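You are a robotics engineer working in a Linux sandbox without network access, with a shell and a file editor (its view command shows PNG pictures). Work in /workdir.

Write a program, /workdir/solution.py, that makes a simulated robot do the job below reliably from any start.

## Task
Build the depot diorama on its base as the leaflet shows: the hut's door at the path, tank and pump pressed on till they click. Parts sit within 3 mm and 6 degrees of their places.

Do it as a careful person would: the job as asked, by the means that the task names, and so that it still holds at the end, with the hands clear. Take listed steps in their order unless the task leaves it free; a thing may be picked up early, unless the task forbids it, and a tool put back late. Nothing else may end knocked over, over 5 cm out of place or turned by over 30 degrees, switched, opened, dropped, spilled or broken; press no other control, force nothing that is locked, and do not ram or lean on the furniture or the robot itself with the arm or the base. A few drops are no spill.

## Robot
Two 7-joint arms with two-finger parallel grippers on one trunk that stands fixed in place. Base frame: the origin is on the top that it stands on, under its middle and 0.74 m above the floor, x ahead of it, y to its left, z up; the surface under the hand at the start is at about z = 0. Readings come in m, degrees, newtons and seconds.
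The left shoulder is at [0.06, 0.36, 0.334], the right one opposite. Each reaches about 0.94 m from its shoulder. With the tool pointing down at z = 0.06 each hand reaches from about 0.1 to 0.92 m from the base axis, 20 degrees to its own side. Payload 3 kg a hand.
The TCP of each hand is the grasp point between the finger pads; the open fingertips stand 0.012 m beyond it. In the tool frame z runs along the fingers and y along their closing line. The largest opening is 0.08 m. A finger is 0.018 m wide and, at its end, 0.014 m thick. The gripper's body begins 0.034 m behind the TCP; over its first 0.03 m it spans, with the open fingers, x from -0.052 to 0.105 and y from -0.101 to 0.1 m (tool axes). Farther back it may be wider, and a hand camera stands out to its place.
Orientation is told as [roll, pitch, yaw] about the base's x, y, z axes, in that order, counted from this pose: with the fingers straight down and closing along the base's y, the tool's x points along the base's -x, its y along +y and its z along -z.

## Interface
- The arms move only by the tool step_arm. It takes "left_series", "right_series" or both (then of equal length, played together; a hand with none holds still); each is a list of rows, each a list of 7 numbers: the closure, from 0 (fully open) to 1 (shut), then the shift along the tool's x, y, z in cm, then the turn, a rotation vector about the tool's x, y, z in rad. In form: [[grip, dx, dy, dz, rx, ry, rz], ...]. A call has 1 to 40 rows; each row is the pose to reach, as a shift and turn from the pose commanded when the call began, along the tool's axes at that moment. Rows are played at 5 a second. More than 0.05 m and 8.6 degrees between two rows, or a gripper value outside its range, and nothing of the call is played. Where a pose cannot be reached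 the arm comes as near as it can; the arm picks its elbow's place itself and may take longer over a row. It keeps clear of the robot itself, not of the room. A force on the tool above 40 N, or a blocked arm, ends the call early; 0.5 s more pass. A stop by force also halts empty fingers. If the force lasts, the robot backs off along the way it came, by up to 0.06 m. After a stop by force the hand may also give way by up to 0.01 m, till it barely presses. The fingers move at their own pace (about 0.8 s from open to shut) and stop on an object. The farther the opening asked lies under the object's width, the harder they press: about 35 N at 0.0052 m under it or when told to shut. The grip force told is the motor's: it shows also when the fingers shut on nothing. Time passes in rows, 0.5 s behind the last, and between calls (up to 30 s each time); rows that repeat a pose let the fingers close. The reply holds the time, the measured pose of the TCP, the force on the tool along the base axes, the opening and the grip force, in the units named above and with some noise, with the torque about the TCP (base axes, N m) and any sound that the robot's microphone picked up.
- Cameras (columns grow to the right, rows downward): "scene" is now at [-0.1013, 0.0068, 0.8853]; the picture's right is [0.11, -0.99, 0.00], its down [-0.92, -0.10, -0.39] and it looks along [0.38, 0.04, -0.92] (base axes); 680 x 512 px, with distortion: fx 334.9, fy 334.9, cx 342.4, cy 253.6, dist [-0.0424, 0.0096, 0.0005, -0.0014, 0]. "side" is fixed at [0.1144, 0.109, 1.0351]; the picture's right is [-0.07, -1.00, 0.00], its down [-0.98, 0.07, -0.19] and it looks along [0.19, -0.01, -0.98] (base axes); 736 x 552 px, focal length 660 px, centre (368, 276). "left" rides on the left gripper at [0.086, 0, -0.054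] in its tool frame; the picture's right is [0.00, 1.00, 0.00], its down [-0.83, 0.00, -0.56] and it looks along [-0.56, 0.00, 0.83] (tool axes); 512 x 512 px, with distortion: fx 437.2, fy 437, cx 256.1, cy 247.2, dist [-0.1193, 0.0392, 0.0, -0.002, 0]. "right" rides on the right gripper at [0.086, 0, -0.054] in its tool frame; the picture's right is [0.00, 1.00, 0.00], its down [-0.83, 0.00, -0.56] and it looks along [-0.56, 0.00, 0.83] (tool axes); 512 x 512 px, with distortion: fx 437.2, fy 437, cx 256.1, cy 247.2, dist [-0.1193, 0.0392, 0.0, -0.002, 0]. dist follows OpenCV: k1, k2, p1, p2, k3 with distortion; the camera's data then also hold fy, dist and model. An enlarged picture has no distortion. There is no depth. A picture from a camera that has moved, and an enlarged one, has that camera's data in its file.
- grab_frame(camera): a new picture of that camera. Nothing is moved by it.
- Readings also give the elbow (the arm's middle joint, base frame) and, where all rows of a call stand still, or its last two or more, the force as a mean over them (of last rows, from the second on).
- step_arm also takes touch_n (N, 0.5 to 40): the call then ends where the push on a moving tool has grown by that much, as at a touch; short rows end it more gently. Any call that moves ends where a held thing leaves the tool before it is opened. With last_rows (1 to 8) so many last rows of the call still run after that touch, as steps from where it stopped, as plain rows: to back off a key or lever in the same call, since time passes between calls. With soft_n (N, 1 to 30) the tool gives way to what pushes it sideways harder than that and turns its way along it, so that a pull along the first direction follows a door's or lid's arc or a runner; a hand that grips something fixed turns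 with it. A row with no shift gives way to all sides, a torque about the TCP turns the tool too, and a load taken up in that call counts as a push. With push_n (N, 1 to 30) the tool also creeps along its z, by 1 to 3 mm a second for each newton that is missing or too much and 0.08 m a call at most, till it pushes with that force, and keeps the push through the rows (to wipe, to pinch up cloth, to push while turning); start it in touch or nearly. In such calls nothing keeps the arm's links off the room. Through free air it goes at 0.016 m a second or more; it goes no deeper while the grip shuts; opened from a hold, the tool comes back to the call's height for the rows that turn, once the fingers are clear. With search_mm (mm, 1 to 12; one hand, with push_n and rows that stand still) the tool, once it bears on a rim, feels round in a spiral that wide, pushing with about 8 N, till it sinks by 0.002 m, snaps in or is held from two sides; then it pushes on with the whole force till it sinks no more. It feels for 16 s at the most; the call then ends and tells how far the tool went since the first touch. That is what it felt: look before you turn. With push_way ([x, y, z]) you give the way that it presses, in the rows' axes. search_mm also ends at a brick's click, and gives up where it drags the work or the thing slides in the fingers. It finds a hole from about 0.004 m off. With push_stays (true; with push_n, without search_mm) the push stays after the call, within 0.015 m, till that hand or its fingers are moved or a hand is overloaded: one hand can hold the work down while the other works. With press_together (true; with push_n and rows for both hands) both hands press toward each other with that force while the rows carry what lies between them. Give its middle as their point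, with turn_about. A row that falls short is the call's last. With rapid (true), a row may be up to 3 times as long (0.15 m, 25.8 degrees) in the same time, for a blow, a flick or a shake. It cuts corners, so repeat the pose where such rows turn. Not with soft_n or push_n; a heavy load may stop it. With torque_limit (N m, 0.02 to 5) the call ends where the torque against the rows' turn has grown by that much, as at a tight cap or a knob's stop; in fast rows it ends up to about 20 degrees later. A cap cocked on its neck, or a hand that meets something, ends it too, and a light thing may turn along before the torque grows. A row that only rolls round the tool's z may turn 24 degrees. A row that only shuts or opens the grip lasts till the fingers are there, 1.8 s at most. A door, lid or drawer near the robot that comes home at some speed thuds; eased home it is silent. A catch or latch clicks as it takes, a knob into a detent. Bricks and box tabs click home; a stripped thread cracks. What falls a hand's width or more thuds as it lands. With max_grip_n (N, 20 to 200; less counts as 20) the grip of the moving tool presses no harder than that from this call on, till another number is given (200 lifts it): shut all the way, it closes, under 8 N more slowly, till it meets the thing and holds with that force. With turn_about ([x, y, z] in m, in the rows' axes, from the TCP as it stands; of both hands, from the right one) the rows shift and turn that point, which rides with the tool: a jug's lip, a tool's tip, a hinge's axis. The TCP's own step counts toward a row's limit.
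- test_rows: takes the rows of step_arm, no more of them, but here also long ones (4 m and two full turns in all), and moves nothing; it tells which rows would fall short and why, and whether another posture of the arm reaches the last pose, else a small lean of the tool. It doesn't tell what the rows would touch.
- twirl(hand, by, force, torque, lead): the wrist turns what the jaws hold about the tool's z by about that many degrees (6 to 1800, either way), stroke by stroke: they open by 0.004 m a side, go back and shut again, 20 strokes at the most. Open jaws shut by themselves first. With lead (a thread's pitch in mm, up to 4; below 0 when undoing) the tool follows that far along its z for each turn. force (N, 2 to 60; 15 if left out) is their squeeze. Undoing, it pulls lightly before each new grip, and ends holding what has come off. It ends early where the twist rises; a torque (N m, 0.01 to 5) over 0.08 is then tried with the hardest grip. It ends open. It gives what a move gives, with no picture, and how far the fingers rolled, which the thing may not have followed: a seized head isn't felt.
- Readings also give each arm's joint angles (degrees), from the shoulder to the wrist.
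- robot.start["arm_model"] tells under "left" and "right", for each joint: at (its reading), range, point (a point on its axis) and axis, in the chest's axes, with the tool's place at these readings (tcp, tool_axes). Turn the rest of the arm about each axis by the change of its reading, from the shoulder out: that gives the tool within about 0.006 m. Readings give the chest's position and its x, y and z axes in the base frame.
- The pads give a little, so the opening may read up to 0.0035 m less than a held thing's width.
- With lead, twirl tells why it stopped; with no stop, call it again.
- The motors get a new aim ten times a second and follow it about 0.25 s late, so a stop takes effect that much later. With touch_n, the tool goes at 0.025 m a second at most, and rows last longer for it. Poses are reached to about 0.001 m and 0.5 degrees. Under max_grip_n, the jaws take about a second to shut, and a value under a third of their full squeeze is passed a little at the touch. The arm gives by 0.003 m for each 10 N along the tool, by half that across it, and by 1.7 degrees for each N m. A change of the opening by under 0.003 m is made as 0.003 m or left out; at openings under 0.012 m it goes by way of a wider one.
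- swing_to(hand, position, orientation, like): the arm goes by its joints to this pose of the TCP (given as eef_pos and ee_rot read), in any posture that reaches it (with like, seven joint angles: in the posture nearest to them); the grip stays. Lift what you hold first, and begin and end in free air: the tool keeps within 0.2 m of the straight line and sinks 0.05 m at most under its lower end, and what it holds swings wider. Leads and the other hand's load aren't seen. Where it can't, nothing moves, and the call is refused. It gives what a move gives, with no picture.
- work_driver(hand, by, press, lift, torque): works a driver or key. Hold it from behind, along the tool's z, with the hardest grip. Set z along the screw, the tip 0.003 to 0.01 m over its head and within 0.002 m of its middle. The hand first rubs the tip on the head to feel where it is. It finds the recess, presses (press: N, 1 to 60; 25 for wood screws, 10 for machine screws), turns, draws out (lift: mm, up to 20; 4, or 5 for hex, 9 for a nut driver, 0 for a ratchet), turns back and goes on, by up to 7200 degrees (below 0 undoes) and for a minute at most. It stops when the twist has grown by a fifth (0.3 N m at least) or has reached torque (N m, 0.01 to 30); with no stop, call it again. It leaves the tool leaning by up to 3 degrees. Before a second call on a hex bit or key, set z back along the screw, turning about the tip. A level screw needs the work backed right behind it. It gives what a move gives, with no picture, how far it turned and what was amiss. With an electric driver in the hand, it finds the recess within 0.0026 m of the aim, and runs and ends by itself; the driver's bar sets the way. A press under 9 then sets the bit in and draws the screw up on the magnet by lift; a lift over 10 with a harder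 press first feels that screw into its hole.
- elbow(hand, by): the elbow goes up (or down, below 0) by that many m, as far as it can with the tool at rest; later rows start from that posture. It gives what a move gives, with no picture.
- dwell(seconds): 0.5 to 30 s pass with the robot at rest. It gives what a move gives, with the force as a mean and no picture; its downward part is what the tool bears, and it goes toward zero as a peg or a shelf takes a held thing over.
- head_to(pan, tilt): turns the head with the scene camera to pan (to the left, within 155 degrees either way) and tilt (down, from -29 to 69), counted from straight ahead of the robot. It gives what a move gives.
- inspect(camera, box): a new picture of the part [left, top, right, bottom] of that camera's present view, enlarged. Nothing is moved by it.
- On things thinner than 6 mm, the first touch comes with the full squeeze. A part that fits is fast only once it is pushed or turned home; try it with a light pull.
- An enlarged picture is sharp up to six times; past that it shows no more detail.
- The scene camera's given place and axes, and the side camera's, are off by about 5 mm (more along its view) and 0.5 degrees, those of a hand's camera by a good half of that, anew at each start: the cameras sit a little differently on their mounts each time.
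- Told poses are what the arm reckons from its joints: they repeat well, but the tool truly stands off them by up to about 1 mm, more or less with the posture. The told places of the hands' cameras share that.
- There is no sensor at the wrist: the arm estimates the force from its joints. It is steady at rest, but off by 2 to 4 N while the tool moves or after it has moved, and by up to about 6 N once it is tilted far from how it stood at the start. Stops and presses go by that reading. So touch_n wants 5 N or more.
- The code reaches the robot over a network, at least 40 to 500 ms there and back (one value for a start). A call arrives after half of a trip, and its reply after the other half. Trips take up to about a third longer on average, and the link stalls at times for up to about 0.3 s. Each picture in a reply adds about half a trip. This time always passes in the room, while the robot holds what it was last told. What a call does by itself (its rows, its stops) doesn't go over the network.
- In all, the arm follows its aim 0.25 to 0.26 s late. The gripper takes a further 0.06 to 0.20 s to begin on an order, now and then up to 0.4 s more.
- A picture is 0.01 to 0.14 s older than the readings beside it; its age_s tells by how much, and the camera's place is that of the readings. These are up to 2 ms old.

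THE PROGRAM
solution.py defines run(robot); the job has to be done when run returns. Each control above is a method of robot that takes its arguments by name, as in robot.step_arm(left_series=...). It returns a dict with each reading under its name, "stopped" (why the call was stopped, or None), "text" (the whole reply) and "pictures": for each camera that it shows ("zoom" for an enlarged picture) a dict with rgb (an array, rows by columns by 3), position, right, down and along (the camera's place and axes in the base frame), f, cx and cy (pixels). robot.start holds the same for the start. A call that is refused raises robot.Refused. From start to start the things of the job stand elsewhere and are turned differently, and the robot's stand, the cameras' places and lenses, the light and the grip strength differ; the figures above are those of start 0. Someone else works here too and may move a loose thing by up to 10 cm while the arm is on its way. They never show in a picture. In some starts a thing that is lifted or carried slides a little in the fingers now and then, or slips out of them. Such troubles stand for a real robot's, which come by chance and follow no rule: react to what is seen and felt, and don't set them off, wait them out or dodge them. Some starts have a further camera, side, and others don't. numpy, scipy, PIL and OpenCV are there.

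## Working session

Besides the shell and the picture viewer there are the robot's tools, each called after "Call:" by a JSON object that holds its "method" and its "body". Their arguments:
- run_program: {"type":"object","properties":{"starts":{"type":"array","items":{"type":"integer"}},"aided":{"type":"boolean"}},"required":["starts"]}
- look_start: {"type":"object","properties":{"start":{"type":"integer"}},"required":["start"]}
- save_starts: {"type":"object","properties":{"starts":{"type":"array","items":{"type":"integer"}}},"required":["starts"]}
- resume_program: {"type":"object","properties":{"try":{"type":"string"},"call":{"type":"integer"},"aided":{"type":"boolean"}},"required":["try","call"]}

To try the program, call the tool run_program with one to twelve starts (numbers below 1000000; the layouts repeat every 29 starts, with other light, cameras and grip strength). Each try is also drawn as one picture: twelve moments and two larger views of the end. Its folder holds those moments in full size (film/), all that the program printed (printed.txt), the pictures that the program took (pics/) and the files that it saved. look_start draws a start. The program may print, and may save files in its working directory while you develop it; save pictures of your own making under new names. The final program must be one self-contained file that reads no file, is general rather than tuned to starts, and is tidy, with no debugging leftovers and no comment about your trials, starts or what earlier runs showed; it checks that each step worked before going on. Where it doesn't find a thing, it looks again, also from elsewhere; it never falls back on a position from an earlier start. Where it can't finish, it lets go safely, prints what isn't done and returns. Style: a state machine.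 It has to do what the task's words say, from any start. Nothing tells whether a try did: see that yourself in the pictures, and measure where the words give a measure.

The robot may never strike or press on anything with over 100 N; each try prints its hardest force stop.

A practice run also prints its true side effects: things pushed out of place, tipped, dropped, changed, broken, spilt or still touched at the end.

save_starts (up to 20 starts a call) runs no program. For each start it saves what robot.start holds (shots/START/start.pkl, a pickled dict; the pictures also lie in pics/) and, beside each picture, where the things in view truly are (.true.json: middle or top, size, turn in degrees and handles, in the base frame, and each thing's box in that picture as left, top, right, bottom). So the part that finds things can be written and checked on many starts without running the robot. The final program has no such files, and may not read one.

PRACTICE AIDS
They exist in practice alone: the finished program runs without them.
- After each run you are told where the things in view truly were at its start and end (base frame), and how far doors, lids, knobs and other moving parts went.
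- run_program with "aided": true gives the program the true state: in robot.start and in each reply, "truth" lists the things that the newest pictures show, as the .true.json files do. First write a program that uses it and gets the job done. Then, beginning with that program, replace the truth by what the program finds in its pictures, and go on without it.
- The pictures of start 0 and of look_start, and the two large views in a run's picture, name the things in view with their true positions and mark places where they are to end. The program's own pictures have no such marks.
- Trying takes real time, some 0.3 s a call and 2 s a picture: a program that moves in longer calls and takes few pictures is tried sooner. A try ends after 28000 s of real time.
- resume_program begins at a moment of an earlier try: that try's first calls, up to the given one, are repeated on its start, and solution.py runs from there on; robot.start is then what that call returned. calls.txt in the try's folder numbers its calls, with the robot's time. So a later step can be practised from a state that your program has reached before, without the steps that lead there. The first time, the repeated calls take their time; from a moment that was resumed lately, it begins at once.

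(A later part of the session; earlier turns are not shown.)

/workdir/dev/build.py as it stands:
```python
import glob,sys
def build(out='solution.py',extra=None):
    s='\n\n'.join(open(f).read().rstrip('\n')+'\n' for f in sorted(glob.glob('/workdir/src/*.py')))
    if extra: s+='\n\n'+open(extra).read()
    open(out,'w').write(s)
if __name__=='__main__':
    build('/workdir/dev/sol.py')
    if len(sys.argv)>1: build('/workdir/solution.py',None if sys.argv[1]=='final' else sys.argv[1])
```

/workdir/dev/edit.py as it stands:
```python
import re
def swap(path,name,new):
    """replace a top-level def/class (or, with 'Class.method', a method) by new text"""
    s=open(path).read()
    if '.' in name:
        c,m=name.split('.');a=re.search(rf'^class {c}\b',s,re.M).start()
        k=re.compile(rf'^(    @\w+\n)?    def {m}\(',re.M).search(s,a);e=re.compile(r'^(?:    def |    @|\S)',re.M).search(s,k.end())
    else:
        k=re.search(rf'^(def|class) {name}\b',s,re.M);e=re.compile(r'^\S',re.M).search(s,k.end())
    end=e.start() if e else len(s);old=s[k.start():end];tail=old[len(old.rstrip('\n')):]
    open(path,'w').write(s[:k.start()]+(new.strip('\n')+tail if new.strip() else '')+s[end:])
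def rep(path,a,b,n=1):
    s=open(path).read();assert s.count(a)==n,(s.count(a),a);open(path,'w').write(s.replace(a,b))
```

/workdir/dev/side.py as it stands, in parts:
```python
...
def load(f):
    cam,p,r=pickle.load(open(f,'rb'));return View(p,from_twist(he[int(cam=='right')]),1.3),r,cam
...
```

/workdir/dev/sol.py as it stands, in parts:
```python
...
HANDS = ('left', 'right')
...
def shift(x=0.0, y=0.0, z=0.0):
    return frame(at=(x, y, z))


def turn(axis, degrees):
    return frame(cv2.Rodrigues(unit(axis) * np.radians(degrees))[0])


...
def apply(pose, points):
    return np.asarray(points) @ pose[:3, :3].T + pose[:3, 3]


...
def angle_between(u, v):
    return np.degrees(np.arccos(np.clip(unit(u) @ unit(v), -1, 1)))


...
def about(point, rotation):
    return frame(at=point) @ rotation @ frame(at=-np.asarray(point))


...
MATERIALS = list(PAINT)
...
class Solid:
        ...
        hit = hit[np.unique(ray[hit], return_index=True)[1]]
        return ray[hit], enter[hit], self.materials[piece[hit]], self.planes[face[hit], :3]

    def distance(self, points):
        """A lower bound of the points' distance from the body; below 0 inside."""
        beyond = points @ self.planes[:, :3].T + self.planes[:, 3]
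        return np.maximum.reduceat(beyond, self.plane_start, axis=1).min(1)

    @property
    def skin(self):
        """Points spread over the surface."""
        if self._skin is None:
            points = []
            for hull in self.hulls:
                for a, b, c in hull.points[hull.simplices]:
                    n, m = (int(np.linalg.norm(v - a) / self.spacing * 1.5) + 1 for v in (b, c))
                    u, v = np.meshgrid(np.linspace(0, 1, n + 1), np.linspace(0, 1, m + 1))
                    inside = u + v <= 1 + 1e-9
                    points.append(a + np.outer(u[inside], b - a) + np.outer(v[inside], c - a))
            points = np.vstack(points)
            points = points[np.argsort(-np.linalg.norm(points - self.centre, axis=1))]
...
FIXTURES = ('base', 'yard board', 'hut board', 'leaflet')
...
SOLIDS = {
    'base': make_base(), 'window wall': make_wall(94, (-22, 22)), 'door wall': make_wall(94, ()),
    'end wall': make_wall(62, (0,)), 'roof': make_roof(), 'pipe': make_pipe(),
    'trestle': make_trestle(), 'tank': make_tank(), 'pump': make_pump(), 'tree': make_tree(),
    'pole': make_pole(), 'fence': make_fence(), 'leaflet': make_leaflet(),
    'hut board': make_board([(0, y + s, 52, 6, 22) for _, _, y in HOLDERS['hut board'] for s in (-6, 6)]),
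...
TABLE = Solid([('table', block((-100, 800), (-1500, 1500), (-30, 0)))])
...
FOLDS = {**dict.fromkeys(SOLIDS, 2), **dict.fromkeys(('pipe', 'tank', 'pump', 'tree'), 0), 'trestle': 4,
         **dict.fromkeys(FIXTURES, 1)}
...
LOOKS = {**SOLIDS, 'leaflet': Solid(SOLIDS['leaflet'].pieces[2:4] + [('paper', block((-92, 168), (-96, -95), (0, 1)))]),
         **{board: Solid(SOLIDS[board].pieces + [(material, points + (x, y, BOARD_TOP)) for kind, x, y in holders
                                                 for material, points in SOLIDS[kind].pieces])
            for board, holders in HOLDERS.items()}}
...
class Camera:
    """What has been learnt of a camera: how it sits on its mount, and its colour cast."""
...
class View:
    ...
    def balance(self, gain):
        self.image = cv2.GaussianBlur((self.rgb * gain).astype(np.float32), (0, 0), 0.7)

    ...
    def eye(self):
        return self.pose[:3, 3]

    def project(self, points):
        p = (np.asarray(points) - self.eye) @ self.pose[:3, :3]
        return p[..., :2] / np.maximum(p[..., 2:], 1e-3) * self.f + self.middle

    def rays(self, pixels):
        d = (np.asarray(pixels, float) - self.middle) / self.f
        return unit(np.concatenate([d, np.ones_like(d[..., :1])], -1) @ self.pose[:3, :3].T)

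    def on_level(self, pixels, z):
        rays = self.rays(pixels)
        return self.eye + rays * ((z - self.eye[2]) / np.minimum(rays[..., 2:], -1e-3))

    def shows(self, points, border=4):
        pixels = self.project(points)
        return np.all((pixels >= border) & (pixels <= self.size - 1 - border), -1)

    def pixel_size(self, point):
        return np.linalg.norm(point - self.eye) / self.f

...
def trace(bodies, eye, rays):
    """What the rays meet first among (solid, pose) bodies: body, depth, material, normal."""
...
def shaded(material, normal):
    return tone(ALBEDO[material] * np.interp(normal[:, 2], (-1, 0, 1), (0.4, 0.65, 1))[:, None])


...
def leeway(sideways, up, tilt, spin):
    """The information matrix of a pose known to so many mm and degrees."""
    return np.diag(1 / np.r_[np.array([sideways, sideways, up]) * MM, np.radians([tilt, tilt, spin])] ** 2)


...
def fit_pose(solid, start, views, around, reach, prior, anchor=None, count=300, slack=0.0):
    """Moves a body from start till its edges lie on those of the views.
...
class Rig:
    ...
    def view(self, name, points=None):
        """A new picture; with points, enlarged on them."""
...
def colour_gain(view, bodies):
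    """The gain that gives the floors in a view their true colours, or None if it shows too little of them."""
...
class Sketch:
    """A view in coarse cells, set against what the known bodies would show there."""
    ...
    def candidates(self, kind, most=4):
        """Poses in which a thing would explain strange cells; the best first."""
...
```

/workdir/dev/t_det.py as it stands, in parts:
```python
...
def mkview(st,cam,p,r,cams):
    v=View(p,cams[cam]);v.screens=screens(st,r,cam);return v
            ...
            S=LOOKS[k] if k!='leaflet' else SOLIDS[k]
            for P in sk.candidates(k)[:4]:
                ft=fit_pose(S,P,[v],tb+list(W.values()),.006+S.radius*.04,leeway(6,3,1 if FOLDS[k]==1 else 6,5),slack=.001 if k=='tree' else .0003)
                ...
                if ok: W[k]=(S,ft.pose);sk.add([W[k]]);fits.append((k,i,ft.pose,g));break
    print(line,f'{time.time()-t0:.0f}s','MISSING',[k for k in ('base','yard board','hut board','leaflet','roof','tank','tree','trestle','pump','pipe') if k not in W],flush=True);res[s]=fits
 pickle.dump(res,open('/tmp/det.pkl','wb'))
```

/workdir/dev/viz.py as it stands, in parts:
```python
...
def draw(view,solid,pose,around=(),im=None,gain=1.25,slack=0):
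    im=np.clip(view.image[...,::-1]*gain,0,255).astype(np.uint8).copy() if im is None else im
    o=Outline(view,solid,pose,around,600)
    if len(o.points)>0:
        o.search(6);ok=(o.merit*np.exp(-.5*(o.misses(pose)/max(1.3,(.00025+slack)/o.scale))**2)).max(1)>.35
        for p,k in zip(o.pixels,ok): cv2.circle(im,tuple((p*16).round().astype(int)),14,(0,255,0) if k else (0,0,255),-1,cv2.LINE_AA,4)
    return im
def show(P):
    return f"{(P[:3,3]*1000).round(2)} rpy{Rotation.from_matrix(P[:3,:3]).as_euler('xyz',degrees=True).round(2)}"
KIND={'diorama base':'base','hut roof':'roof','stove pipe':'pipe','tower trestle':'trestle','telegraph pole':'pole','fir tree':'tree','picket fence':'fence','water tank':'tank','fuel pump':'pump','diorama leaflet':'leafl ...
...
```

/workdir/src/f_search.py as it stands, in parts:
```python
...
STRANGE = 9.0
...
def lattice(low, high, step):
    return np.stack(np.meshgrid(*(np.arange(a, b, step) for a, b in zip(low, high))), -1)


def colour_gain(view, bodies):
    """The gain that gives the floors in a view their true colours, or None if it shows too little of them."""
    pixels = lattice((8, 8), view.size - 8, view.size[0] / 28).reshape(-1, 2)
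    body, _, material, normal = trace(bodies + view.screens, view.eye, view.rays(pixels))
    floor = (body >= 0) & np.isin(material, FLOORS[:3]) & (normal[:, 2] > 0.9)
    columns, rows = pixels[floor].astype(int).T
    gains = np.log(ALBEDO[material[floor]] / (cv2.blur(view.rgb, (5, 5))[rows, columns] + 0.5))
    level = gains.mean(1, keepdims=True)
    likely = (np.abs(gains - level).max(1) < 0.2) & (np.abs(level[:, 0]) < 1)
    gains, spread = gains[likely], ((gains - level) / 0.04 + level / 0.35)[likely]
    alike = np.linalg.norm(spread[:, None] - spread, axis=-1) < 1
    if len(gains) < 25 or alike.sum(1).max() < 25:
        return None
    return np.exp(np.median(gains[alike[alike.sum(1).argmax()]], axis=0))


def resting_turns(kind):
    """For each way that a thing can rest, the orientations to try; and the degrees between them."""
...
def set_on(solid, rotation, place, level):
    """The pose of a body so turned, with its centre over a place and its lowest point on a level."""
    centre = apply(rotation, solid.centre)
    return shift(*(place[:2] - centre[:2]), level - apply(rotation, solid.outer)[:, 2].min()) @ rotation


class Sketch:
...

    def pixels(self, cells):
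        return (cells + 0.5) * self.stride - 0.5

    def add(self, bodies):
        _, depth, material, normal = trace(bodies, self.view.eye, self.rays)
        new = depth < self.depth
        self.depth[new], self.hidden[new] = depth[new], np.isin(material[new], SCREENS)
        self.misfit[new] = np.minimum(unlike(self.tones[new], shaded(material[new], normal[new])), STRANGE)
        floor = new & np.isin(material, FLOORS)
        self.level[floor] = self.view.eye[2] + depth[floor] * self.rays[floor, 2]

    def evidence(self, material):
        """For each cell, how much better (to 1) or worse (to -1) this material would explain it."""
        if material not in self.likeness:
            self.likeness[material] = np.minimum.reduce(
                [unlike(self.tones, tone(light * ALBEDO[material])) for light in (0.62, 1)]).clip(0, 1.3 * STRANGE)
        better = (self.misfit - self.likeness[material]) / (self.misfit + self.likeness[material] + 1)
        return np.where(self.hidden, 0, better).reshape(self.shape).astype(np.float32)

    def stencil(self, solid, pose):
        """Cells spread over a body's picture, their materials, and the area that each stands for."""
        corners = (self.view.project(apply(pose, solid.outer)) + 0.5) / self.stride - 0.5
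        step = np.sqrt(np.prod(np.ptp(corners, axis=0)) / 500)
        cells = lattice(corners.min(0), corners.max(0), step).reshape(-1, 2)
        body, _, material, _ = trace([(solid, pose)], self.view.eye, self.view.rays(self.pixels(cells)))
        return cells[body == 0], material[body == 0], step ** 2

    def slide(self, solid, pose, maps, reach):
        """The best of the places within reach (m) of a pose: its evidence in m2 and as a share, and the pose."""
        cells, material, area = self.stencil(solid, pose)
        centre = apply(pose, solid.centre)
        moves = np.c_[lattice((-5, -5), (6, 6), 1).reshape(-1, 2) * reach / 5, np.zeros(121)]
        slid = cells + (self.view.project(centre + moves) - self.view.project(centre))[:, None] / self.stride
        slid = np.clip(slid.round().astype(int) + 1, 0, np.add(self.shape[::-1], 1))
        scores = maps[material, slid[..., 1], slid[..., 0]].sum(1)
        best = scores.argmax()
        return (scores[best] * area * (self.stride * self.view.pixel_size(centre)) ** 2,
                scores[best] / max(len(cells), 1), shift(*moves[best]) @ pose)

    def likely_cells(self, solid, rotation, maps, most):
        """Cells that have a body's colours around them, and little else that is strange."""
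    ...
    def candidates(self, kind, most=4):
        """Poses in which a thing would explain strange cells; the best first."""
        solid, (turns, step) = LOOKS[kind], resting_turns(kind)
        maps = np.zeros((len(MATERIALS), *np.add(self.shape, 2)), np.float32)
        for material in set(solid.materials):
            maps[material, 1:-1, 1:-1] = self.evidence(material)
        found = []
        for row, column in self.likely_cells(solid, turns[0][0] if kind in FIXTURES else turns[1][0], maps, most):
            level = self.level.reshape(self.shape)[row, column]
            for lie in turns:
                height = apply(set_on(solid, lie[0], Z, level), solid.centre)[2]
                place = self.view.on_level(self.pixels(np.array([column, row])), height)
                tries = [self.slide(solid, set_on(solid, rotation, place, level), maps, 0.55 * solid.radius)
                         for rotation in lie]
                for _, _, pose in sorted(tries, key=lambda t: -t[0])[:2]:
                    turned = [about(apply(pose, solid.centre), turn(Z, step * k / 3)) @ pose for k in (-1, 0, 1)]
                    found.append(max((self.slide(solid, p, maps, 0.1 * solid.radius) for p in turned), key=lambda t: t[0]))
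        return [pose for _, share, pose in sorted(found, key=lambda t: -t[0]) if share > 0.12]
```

```bash
cd /workdir && cat > dev/t_one.py <<'EOF'
from t_det import *
s,k=int(sys.argv[1]),sys.argv[2]
d=pickle.load(open(f'runs/010_start{s}/survey.pkl','rb'));T={KIND.get(t['name']):t for t in pickle.load(open('dev/truth0.pkl','rb'))[s]} if 0 else {KIND.get(t['name']):t for t in d['start']['truth']}
fits=pickle.load(open('/tmp/det.pkl','rb'))[s];W=[(TABLE,np.eye(4))]+[(LOOKS[a] if a!='leaflet' else SOLIDS[a],P) for a,i,P,g in fits if a!=k]
cams={n:Camera(n) for n in HANDS+('scene',)};c=np.array(T[k]['centre']);print(c,T[k]['size']);ims=[]
for i,(cam,p,r) in enumerate(d['views']):
    v=mkview(d['start'],cam,p,r,cams);g=colour_gain(v,W)
    if g is not None: cams[cam].gain=g;v.balance(g)
    if not i or not v.shows(c): continue
    sk=Sketch(v,W,.0025);C=sk.candidates(k)
    out=[]
    for P in C[:6]:
        ft=fit_pose(SOLIDS[k],P,[v],W,.006+SOLIDS[k].radius*.04,leeway(6,3,6,5),slack=.0003)
        out.append(f'e{np.linalg.norm(apply(P,SOLIDS[k].centre)-c)*1000:.0f}/t{angle_between(P[:3,2],Z):.0f}/q{ft.quality:.2f}')
    print(i,cam,g.round(2),out)
    u=v.project(c).astype(int);R=int(2.5*SOLIDS[k].radius/v.pixel_size(c));im=cv2.getRectSubPix(np.clip(v.image[...,::-1]*1.3,0,255).astype(np.uint8),(2*R,2*R),tuple(map(float,u)))
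    mf=cv2.resize((sk.misfit.reshape(sk.shape)*25*(1-.7*sk.hidden.reshape(sk.shape))).astype(np.uint8),None,fx=sk.stride,fy=sk.stride,interpolation=0)
    mf=cv2.cvtColor(cv2.getRectSubPix(mf,(2*R,2*R),tuple(map(float,u))),cv2.COLOR_GRAY2BGR)
    ims.append(np.vstack([cv2.resize(im,(240,240)),cv2.resize(mf,(240,240))]))
cv2.imwrite('/tmp/o.png',np.hstack(ims))
EOF
python3 dev/t_one.py 20 roof; python3 dev/t_one.py 9 roof; python3 dev/t_one.py 5 roof
```

```text
[0.59 0.37 0.02] [0.11, 0.078, 0.048]
4 scene [1.41 1.37 1.45] ['e149/t126/q0.05', 'e149/t126/q0.05', 'e129/t126/q0.03', 'e133/t126/q0.03', 'e129/t126/q0.03', 'e129/t126/q0.04']
5 left [1.04 1.02 1.04] ['e176/t180/q0.03', 'e176/t180/q0.03', 'e167/t126/q0.03', 'e161/t126/q0.05', 'e138/t180/q0.08', 'e138/t180/q0.07']
[0.23 0.39 0.03] [0.11, 0.078, 0.048]
2 scene [1.02 1.03 1.07] ['e211/t126/q0.02', 'e206/t126/q0.02', 'e165/t126/q0.02', 'e158/t126/q0.03', 'e193/t180/q0.02', 'e193/t180/q0.02']
4 scene [1.19 1.2  1.24] ['e437/t126/q0.04', 'e432/t126/q0.04', 'e420/t126/q0.05', 'e413/t126/q0.04', 'e374/t126/q0.02', 'e361/t126/q0.02']
5 left [1.04 1.09 1.16] ['e456/t126/q0.08', 'e420/t126/q0.07', 'e400/t180/q0.05', 'e400/t180/q0.06', 'e115/t180/q0.18', 'e115/t180/q0.18']
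7 left [1.05 1.1  1.19] ['e509/t126/q0.02', 'e498/t126/q0.03', 'e484/t180/q0.08', 'e484/t180/q0.09', 'e284/t180/q0.19', 'e284/t180/q0.20']
[0.17 0.59 0.03] [0.11, 0.078, 0.048]
1 scene [1.06 0.98 1.  ] ['e862/t180/q0.13', 'e862/t180/q0.12', 'e777/t180/q0.12', 'e777/t180/q0.12', 'e864/t126/q0.11', 'e881/t126/q0.12']
2 scene [1.17 1.09 1.11] ['e297/t126/q0.47', 'e273/t180/q0.29', 'e273/t180/q0.30', 'e314/t126/q0.46', 'e284/t90/q0.36', 'e276/t90/q0.37']
4 scene [1.09 1.01 1.03] ['e585/t126/q0.04', 'e567/t126/q0.03', 'e583/t126/q0.05', 'e561/t126/q0.06', 'e531/t126/q0.06', 'e507/t126/q0.06']
5 left [1.1  1.14 1.22] []
7 left [1.04 1.07 1.16] ['e414/t126/q0.06', 'e362/t126/q0.07', 'e361/t126/q0.02', 'e393/t126/q0.05', 'e353/t180/q0.02', 'e353/t180/q0.03']
```

View /tmp/o.png

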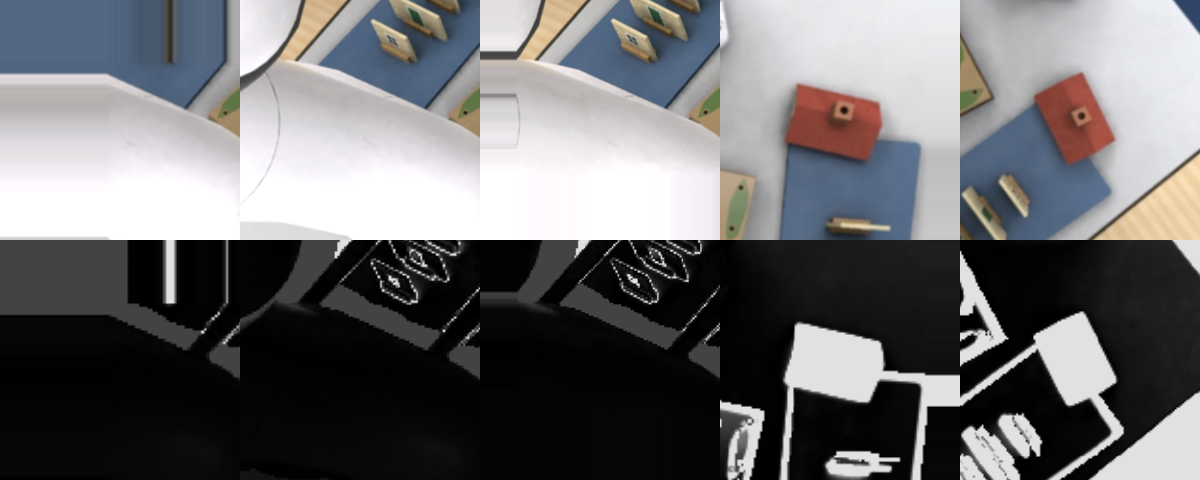

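```bash
cd /workdir && cat > dev/tmp.py <<'EOF'
from edit import *
F='src/f_search.py'
swap(F,'Sketch.likely_cells','''
    def likely_cells(self, solid, rotations, maps, most):
        """Cells that have a body's colours around them, and little else that is strange."""
        def around(cells, width):
            return cv2.blur(cells.astype(np.float32), (width | 1,) * 2, borderType=cv2.BORDER_CONSTANT)

        middle = self.view.on_level(self.view.size / 2, 0)
        width = int(1.6 * solid.radius / self.view.pixel_size(middle) / self.stride) | 1
        votes, promise = np.clip(3 * maps[:, 1:-1, 1:-1] - 0.6, 0, 1), np.zeros(self.shape)
        for rotation in rotations:
            _, materials, area = self.stencil(solid, set_on(solid, rotation, middle, 0))
            shares = np.sqrt(np.bincount(materials) * area) / width
            promise = np.maximum(promise, sum(np.tanh(around(votes[m], width) / shares[m] ** 2) * shares[m] / shares.sum()
                                              for m in set(materials)))
        foreign = self.strange & (votes.max(0) == 0)
        promise = around(promise * (1 - around(foreign, 2 * width)) ** 2, width // 2)
        for _ in range(most):
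            row, column = np.unravel_index(promise.argmax(), self.shape)
            if promise[row, column] < 0.05:
                return
            cv2.circle(promise, (int(column), int(row)), int(0.8 * width), 0, -1)
            yield row, column
''')
rep(F,"self.likely_cells(solid, turns[0][0] if kind in FIXTURES else turns[1][0], maps, most)","self.likely_cells(solid, [lie[0] for lie in turns], maps, most)")
rep(F,'''    def pixels(self, cells):''','''    @property
    def strange(self):
        return ((self.misfit >= STRANGE) & ~self.hidden).reshape(self.shape)

    def pixels(self, cells):''')
EOF
python3 dev/tmp.py && python3 dev/build.py && python3 dev/t_det.py | sed 's/base\[.*leaflet/../' ; python3 - <<'EOF'
import pickle,numpy as np
T=pickle.load(open('/workdir/dev/truth0.pkl','rb'))
print(type(T),type(T[0]))
t=T[20]
for x in (t.values() if isinstance(t,dict) else t):
    if any(k in str(x) for k in('trestle','pipe','pump')): print(x)
EOF
```

```text
1: ..[2] 0.59; tank[3] 0.74 e21; roof[5] 0.94; 11s MISSING ['pipe']
11: ..[0] 0.83; tank[1] 0.73; tree[1] 0.82; trestle[1] 0.80; roof[5] 0.83 e-1; 11s MISSING ['pump', 'pipe']
12: ..[0] 0.78 e-1; tank[1] 0.78; tree[1] 0.82; trestle[1] 0.85; pump[1] 0.86; pipe[1] 0.63 e154; hut board[7] 0.72 e-1; 11s MISSING ['roof']
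18: ..[2] 0.79 e20; tree[3] 0.85; (tank[4] 0.47); tank[4] 0.77; roof[5] 0.83 e-1; 13s MISSING ['pipe']
20: yard board[0] 0.72 e-1; hut board[0] 0.66 e-1; ..[3] 0.80; tree[3] 0.86; 11s MISSING ['roof']
21: yard board[0] 0.73 e-1; hut board[0] 0.63 e-1; ..[3] 0.86; tree[3] 0.84; pipe[3] 0.89; 7s MISSING []
24: ..[3] 0.82; tank[3] 0.77; tree[3] 0.89; pump[3] 0.89; 13s MISSING ['roof']
25: ..[0] 0.83; tank[1] 0.74; tree[1] 0.86; trestle[1] 0.76; pump[1] 0.82; pipe[1] 0.98; hut board[2] 0.86 e-1; roof[5] 0.85; 8s MISSING []
27: ..[2] 0.66; pipe[2] 0.78; pump[3] 0.90; roof[5] 0.89; 8s MISSING []
5: ..[2] 0.73; pump[2] 0.89; roof[5] 0.86; 8s MISSING []
6: ..[3] 0.73; roof[5] 0.86; 8s MISSING []
9: ..[3] 0.90; tree[3] 0.82; 11s MISSING ['roof']
<class 'dict'> <class 'list'>
{'name': 'stove pipe', 'centre': [0.146, -0.231, 0.006], 'size': [0.016, 0.016, 0.041], 'yaw': 105.0, 'tilt': 85, 'foot_top_z': [-0.007, 0.02], 'box': [472, 350, 483, 369]}
{'name': 'tower trestle', 'centre': [0.254, -0.334, 0.026], 'size': [0.046, 0.046, 0.095], 'yaw': -102.0, 'tilt': 95, 'foot_top_z': [-0.001, 0.053], 'box': [502, 295, 551, 329]}
{'name': 'fuel pump', 'centre': [0.342, -0.181, 0.017], 'size': [0.02, 0.02, 0.051], 'yaw': -39.0, 'tilt': 91, 'foot_top_z': [0.004, 0.031], 'box': [447, 260, 468, 279]}
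```

```bash
cd /workdir && for a in "20 roof" "9 roof" "11 pump" "11 pipe" "1 pipe" "18 pipe" "12 pipe"; do echo == $a; python3 dev/t_one.py $a | cut -c1-130; cp /tmp/o.png "/tmp/o_${a// /_}.png"; done; python3 - <<'EOF'
import cv2,numpy as np
L=[cv2.imread(f'/tmp/o_{a}.png') for a in "20_roof 9_roof 11_pump 11_pipe 1_pipe 18_pipe 12_pipe".split()]
a=np.hstack(L);n=a.shape[1]//240;h=(n+1)//2
a=np.pad(a,((0,0),(0,2*h*240-a.shape[1]),(0,0)))
a=np.vstack([a[:,:h*240],a[:,h*240:]]);cv2.imwrite('/tmp/o.png',cv2.resize(a,None,fx=1500/a.shape[1],fy=1500/a.shape[1],interpolation=cv2.INTER_AREA))
EOF
```

```text
== 20 roof
[0.59 0.37 0.02] [0.11, 0.078, 0.048]
4 scene [1.41 1.37 1.45] ['e132/t126/q0.03', 'e129/t126/q0.04', 'e129/t126/q0.03', 'e129/t126/q0.04', 'e157/t126/q0.05', 'e116/t12
5 left [1.04 1.02 1.04] ['e172/t126/q0.04', 'e169/t180/q0.05', 'e169/t180/q0.05', 'e167/t126/q0.03', 'e160/t180/q0.03', 'e160/t180
== 9 roof
[0.23 0.39 0.03] [0.11, 0.078, 0.048]
2 scene [1.02 1.03 1.07] ['e231/t126/q0.03', 'e232/t126/q0.03', 'e204/t126/q0.03', 'e159/t126/q0.02', 'e187/t126/q0.02', 'e165/t12
4 scene [1.19 1.2  1.24] ['e420/t126/q0.05', 'e422/t126/q0.05', 'e332/t126/q0.03', 'e330/t126/q0.04', 'e240/t126/q0.01', 'e230/t12
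5 left [1.04 1.09 1.16] ['e189/t180/q0.06', 'e189/t180/q0.06', 'e409/t180/q0.04', 'e409/t180/q0.04', 'e407/t126/q0.08', 'e398/t126
7 left [1.05 1.1  1.19] ['e509/t126/q0.02', 'e498/t126/q0.03', 'e484/t180/q0.08', 'e484/t180/q0.09', 'e284/t180/q0.19', 'e284/t180
== 11 pump
[ 0.23 -0.04  0.02] [0.02, 0.02, 0.051]
1 scene [1.13 1.09 1.16] ['e370/t91/q0.21', 'e279/t91/q0.25', 'e372/t91/q0.25', 'e272/t91/q0.25', 'e289/t91/q0.24', 'e282/t91/q0.2
3 scene [1.16 1.13 1.2 ] ['e396/t91/q0.24', 'e401/t91/q0.24', 'e430/t91/q0.17', 'e433/t91/q0.21', 'e283/t91/q0.20', 'e283/t91/q0.4
6 right [1.3  1.33 1.46] ['e404/t91/q0.29', 'e410/t91/q0.35', 'e351/t91/q0.36', 'e353/t91/q0.27', 'e362/t91/q0.36', 'e351/t91/q0.2
== 11 pipe
[ 0.2  -0.13  0.01] [0.016, 0.016, 0.041]
1 scene [1.13 1.09 1.16] ['e258/t84/q0.50', 'e259/t84/q0.52', 'e173/t84/q0.51', 'e172/t84/q0.51', 'e142/t84/q0.50', 'e142/t84/q0.4
3 scene [1.16 1.13 1.2 ] ['e291/t84/q0.50', 'e291/t84/q0.45', 'e334/t84/q0.53', 'e335/t84/q0.45', 'e172/t84/q0.55', 'e218/t84/q0.5
6 right [1.3  1.33 1.46] ['e366/t84/q0.27', 'e367/t84/q0.25', 'e401/t84/q0.43', 'e386/t84/q0.42', 'e349/t84/q0.40', 'e380/t84/q0.3
== 1 pipe
[ 0.31 -0.12  0.01] [0.016, 0.016, 0.041]
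1 scene [1.01 1.   1.05] ['e193/t84/q0.52', 'e192/t84/q0.50', 'e209/t84/q0.55', 'e209/t84/q0.50', 'e300/t84/q0.52', 'e23/t84/q0.99
3 scene [1.09 1.08 1.14] ['e307/t84/q0.40', 'e305/t84/q0.43', 'e193/t84/q0.47', 'e193/t84/q0.46', 'e194/t84/q0.45', 'e194/t84/q0.3
6 right [0.97 0.97 1.  ] ['e393/t84/q0.17', 'e386/t84/q0.19', 'e382/t84/q0.26', 'e395/t84/q0.46', 'e388/t84/q0.43', 'e375/t84/q0.4
== 18 pipe
[ 0.31 -0.12  0.01] [0.016, 0.016, 0.041]
1 scene [0.92 0.94 1.01] ['e173/t84/q0.45', 'e186/t84/q0.58', 'e167/t84/q0.52', 'e187/t84/q0.49', 'e173/t84/q0.47', 'e167/t84/q0.4
3 scene [1.04 1.07 1.14] ['e168/t84/q0.60', 'e167/t84/q0.41', 'e173/t84/q0.54', 'e169/t84/q0.51', 'e170/t84/q0.48', 'e173/t84/q0.4
6 right [1.06 1.15 1.29] ['e395/t84/q0.42', 'e395/t84/q0.41', 'e379/t84/q0.40', 'e379/t84/q0.23', 'e465/t84/q0.42', 'e462/t84/q0.4
== 12 pipe
[0.24 0.13 0.01] [0.016, 0.016, 0.041]
1 scene [1.15 1.13 1.21] ['e198/t84/q0.48', 'e199/t84/q0.46', 'e157/t84/q0.63', 'e156/t84/q0.47', 'e135/t84/q0.65', 'e6/t84/q0.91'
3 scene [1.18 1.16 1.24] ['e200/t84/q0.45', 'e199/t84/q0.51', 'e6/t84/q0.91', 'e155/t84/q0.48', 'e157/t84/q0.49', 'e6/t84/q0.72']
5 left [1.11 1.2  1.31] ['e2/t84/q0.92', 'e2/t84/q0.73', 'e194/t84/q0.45', 'e194/t84/q0.46', 'e182/t0/q0.24', 'e4/t84/q0.92']
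```

View /tmp/o.png

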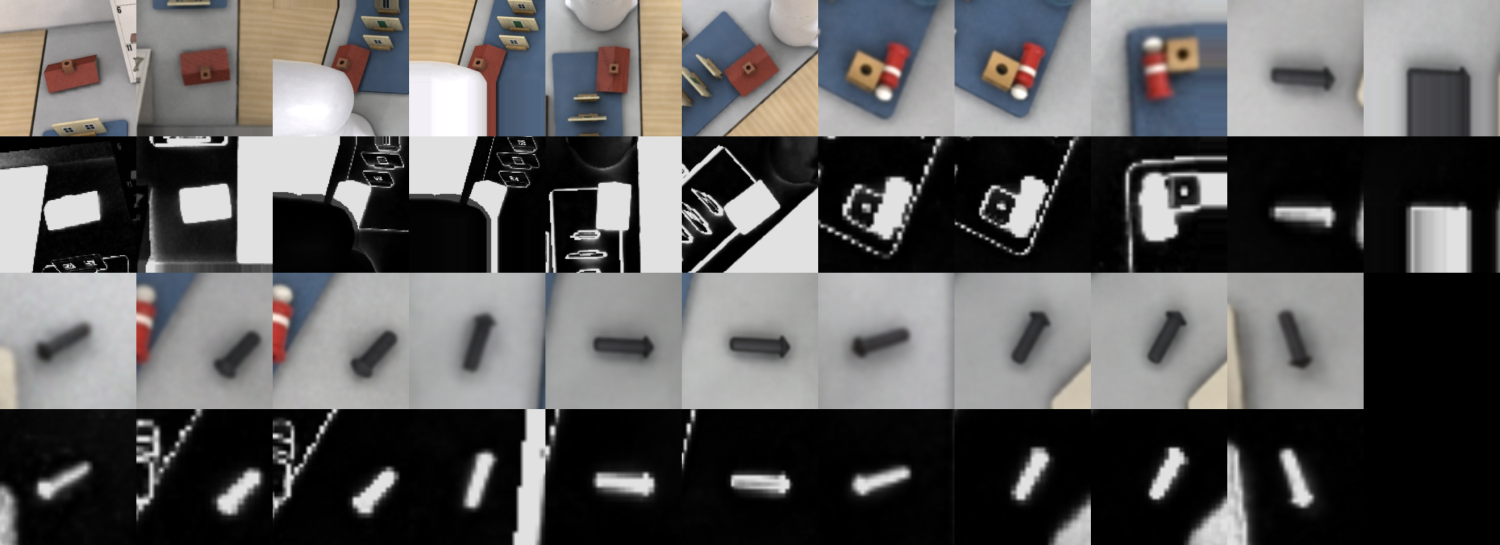

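```bash
cd /workdir && cat > dev/tmp.py <<'EOF'
from edit import *
F='src/f_search.py'
swap(F,'Sketch.stencil','''
    def span(self, length):
        """A length on the table in the view's middle, as an odd number of cells."""
        return int(length / self.view.pixel_size(self.view.on_level(self.view.size / 2, 0)) / self.stride) | 1

    def clutter(self):
        """Cells in strange patches that are larger than any part."""
        def disc(size):
            return cv2.getStructuringElement(cv2.MORPH_ELLIPSE, (self.span(size),) * 2)

        patches = cv2.morphologyEx(self.strange.astype(np.uint8), cv2.MORPH_CLOSE, disc(0.02))
        core = cv2.blur(patches.astype(np.float32), (self.span(0.13),) * 2, borderType=cv2.BORDER_REPLICATE) > 0.75
        return (cv2.dilate(core.astype(np.uint8), disc(0.1)) & patches).astype(bool)

    def stencil(self, solid, pose):
        """Cells spread over a body's picture, their materials, the cells of a rim round it, and each one's area."""
        corners = (self.view.project(apply(pose, solid.outer)) + 0.5) / self.stride - 0.5
        step = np.sqrt(np.prod(np.ptp(corners, axis=0)) / 500)
        near = int(1.2 / step) + 1
        cells = lattice(corners.min(0) - (near + 2) * step, corners.max(0) + (near + 2) * step, step)
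        body, _, material, _ = trace([(solid, pose)], self.view.eye, self.view.rays(self.pixels(cells)).reshape(-1, 3))
        away = cv2.distanceTransform((body < 0).reshape(cells.shape[:2]).astype(np.uint8), cv2.DIST_L2, 3)
        return cells[away == 0], material[body == 0], cells[(away > near) & (away <= near + 2)], step ** 2
''')
swap(F,'Sketch.slide','''
    def slide(self, solid, pose, maps, reach):
        """The best of the places within reach (m) of a pose: its evidence in m2 and as a share, and the pose."""
        cells, material, rim, area = self.stencil(solid, pose)
        centre = apply(pose, solid.centre)
        moves = np.c_[lattice((-5, -5), (6, 6), 1).reshape(-1, 2) * reach / 5, np.zeros(121)]
        slid = np.r_[cells, rim] + (self.view.project(centre + moves) - self.view.project(centre))[:, None] / self.stride
        slid = np.clip(slid.round().astype(int) + 1, 0, np.add(self.shape[::-1], 1))
        scores = maps[np.r_[material, np.full(len(rim), -1)], slid[..., 1], slid[..., 0]].sum(1)
        best = scores.argmax()
        return (scores[best] * area * (self.stride * self.view.pixel_size(centre)) ** 2,
                scores[best] / max(len(cells), 1), shift(*moves[best]) @ pose)
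''')
swap(F,'Sketch.likely_cells','''
    def likely_cells(self, kind, rotations, maps, most):
        """Cells that have a thing's colours around them, and little else that is strange."""
        def around(cells, size):
            return cv2.blur(cells.astype(np.float32), (size | 1,) * 2, borderType=cv2.BORDER_CONSTANT)

        solid = LOOKS[kind]
        width, middle = self.span(1.6 * solid.radius), self.view.on_level(self.view.size / 2, 0)
        votes, promise = np.clip(3 * maps[:, 1:-1, 1:-1] - 0.6, 0, 1), np.zeros(self.shape)
        for rotation in rotations:
            _, materials, _, area = self.stencil(solid, set_on(solid, rotation, middle, 0))
            shares = np.sqrt(np.bincount(materials) * area) / width
            promise = np.maximum(promise, sum(np.tanh(around(votes[m], width) / shares[m] ** 2) * shares[m] / shares.sum()
                                              for m in set(materials)))
        promise *= (1 - around(self.strange & (votes.max(0) == 0), 2 * width)) ** 2
        if kind not in FIXTURES:
            promise *= 1 - 0.75 * around(self.clutter(), width)
        promise = around(promise, width // 2)
        for _ in range(most):
            row, column = np.unravel_index(promise.argmax(), self.shape)
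            if promise[row, column] < 0.05:
                return
            cv2.circle(promise, (int(column), int(row)), int(0.8 * width), 0, -1)
            yield row, column
''')
swap(F,'Sketch.candidates','''
    def candidates(self, kind, most=5):
        """Poses in which a thing would explain strange cells; the best first."""
        solid, (turns, step) = LOOKS[kind], resting_turns(kind)
        maps = np.zeros((len(MATERIALS) + 1, *np.add(self.shape, 2)), np.float32)
        for material in set(solid.materials):
            maps[material, 1:-1, 1:-1] = self.evidence(material)
        maps[-1] = -maps.max(0)
        found = []
        for row, column in self.likely_cells(kind, [lie[0] for lie in turns], maps, most):
            level, here = self.level.reshape(self.shape)[row, column], []
            for lie in turns:
                height = apply(set_on(solid, lie[0], Z, level), solid.centre)[2]
                place = self.view.on_level(self.pixels(np.array([column, row])), height)
                tries = [self.slide(solid, set_on(solid, rotation, place, level), maps, 0.55 * solid.radius)
                         for rotation in lie]
                for _, share, pose in best_of(tries, 2):
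                    turned = [about(apply(pose, solid.centre), turn(Z, step * k / 3)) @ pose for k in (-1, 0, 1)]
                    if share > 0:
                        here += best_of([self.slide(solid, p, maps, 0.1 * solid.radius) for p in turned], 1)
            found += best_of(here, 3)
        return [pose for _, share, pose in best_of(found, 8) if share > 0.1]
''')
rep(F,'''def colour_gain(''','''def best_of(scored, count):
    return sorted(scored, key=lambda entry: -entry[0])[:count]


def colour_gain(''')
rep(F,"np.interp" if 0 else "    def slide(","    def slide(")
F='dev/t_det.py'
s=open(F).read();a=s.index("            for P in sk.candidates");b=s.index("    print(line")
s=s[:a]+'''            best=None
            for P in sk.candidates(k):
                ft=fit_pose(S,P,[v],tb+list(W.values()),.006+S.radius*.04,leeway(6,3,1 if FOLDS[k]==1 else 6,5),slack=.001 if k=='tree' else .0003)
                if best is None or ft.quality>best.quality: best=ft
                if best.quality>.85: break
            if best:
                ft=best;e=np.linalg.norm(apply(ft.pose,SOLIDS[k].centre)[:2]-T[k]['centre'][:2])*1000 if k in T else -1
                ok=ft.quality>(.5 if k in FIXTURES else .64)
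                if e>25 and ft.quality>.5 or 0<=e<=25 and (not ok or k not in FIXTURES and ft.quality<.75): line+=f' {"" if ok else "("}{k}[{i}] {ft.quality:.2f}{" e%.0f"%e if e>25 or e<0 else ""}{"" if ok else ")"};'
                if ok: W[k]=(S,ft.pose);sk.add([W[k]]);fits.append((k,i,ft.pose,g))
'''+s[b:]
open(F,'w').write(s)
EOF
python3 dev/tmp.py && python3 dev/build.py && python3 dev/t_det.py
```

```text
1: tank[1] 0.73; 12s MISSING ['leaflet']
11: 12s MISSING ['leaflet']
12: 17s MISSING []
18: tank[1] 0.74; 14s MISSING ['leaflet']
20: tank[1] 0.71; trestle[1] 0.67; 13s MISSING ['leaflet']
21: tank[1] 0.68; 9s MISSING ['leaflet']
24: 16s MISSING ['leaflet']
25: 15s MISSING ['leaflet']
27: trestle[1] 0.73; (pipe[1] 0.58 e440); (roof[2] 0.53 e630); 12s MISSING ['leaflet']
5: 12s MISSING ['leaflet']
6: tank[1] 0.73; 12s MISSING ['leaflet']
9: (tank[1] 0.56); tank[3] 0.74; 15s MISSING ['leaflet']
```

```bash
cd /workdir && cat > dev/tmp.py <<'EOF'
from edit import *
F='src/f_search.py'
rep(F,"        maps[-1] = -maps.max(0)\n","        if kind not in FIXTURES:\n            maps[-1] = -maps.max(0)\n")
EOF
python3 dev/tmp.py && python3 dev/build.py && python3 dev/t_det.py; cat > dev/t_close.py <<'EOF'
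from t_det import *
ims=[]
for a in sys.argv[1:]:
    s,k=a.split(':');s=int(s);d=pickle.load(open(f'runs/010_start{s}/survey.pkl','rb'))
    fits=pickle.load(open('/tmp/det.pkl','rb'))[s];W=[(TABLE,np.eye(4))]+[(LOOKS[a] if a!='leaflet' else SOLIDS[a],P) for a,i,P,g in fits if a!=k]
    _,i,P,g=[f for f in fits if f[0]==k][0];cams={n:Camera(n) for n in HANDS+('scene',)}
    v=mkview(d['start'],*d['views'][i],cams);v.balance(g);c=apply(P,SOLIDS[k].centre);u=v.project(c);R=int(1.3*SOLIDS[k].radius/v.pixel_size(c))
    raw=np.clip(v.image[...,::-1]*1.25,0,255).astype(np.uint8)
    ims.append(np.vstack([cv2.resize(cv2.getRectSubPix(x,(2*R,2*R),tuple(map(float,u))),(300,300),interpolation=cv2.INTER_CUBIC) for x in (raw,draw(v,SOLIDS[k],P,W,slack=.0003))]));print(a,show(P))
cv2.imwrite('/tmp/o.png',np.hstack(ims))
EOF
python3 dev/t_close.py 21:tank 9:tank 20:trestle 1:leaflet 20:roof
```

```text
1: tank[1] 0.73; 12s MISSING []
11: 11s MISSING []
12: 16s MISSING []
18: tank[1] 0.74; 13s MISSING []
20: tank[1] 0.70; trestle[1] 0.67; 13s MISSING []
21: tank[1] 0.68; 8s MISSING []
24: 15s MISSING []
25: 11s MISSING []
27: (pipe[1] 0.58 e440); (roof[2] 0.53 e630); 12s MISSING []
5: 12s MISSING []
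6: tank[1] 0.73; 11s MISSING []
9: (tank[1] 0.56); tank[3] 0.74; 14s MISSING []
21:tank [ 398.82 -191.67    8.39] rpy[ 1.76 -1.29  4.81]
9:tank [ 427.36 -303.26    9.44] rpy[0.85 0.72 5.06]
20:trestle [ 258.76 -295.27   26.99] rpy[-178.02   85.79   78.82]
1:leaflet [641.85 239.5    2.16] rpy[  0.52   1.16 -92.91]
20:roof [580.72 362.23   4.11] rpy[-0.75  0.56 97.02]
```

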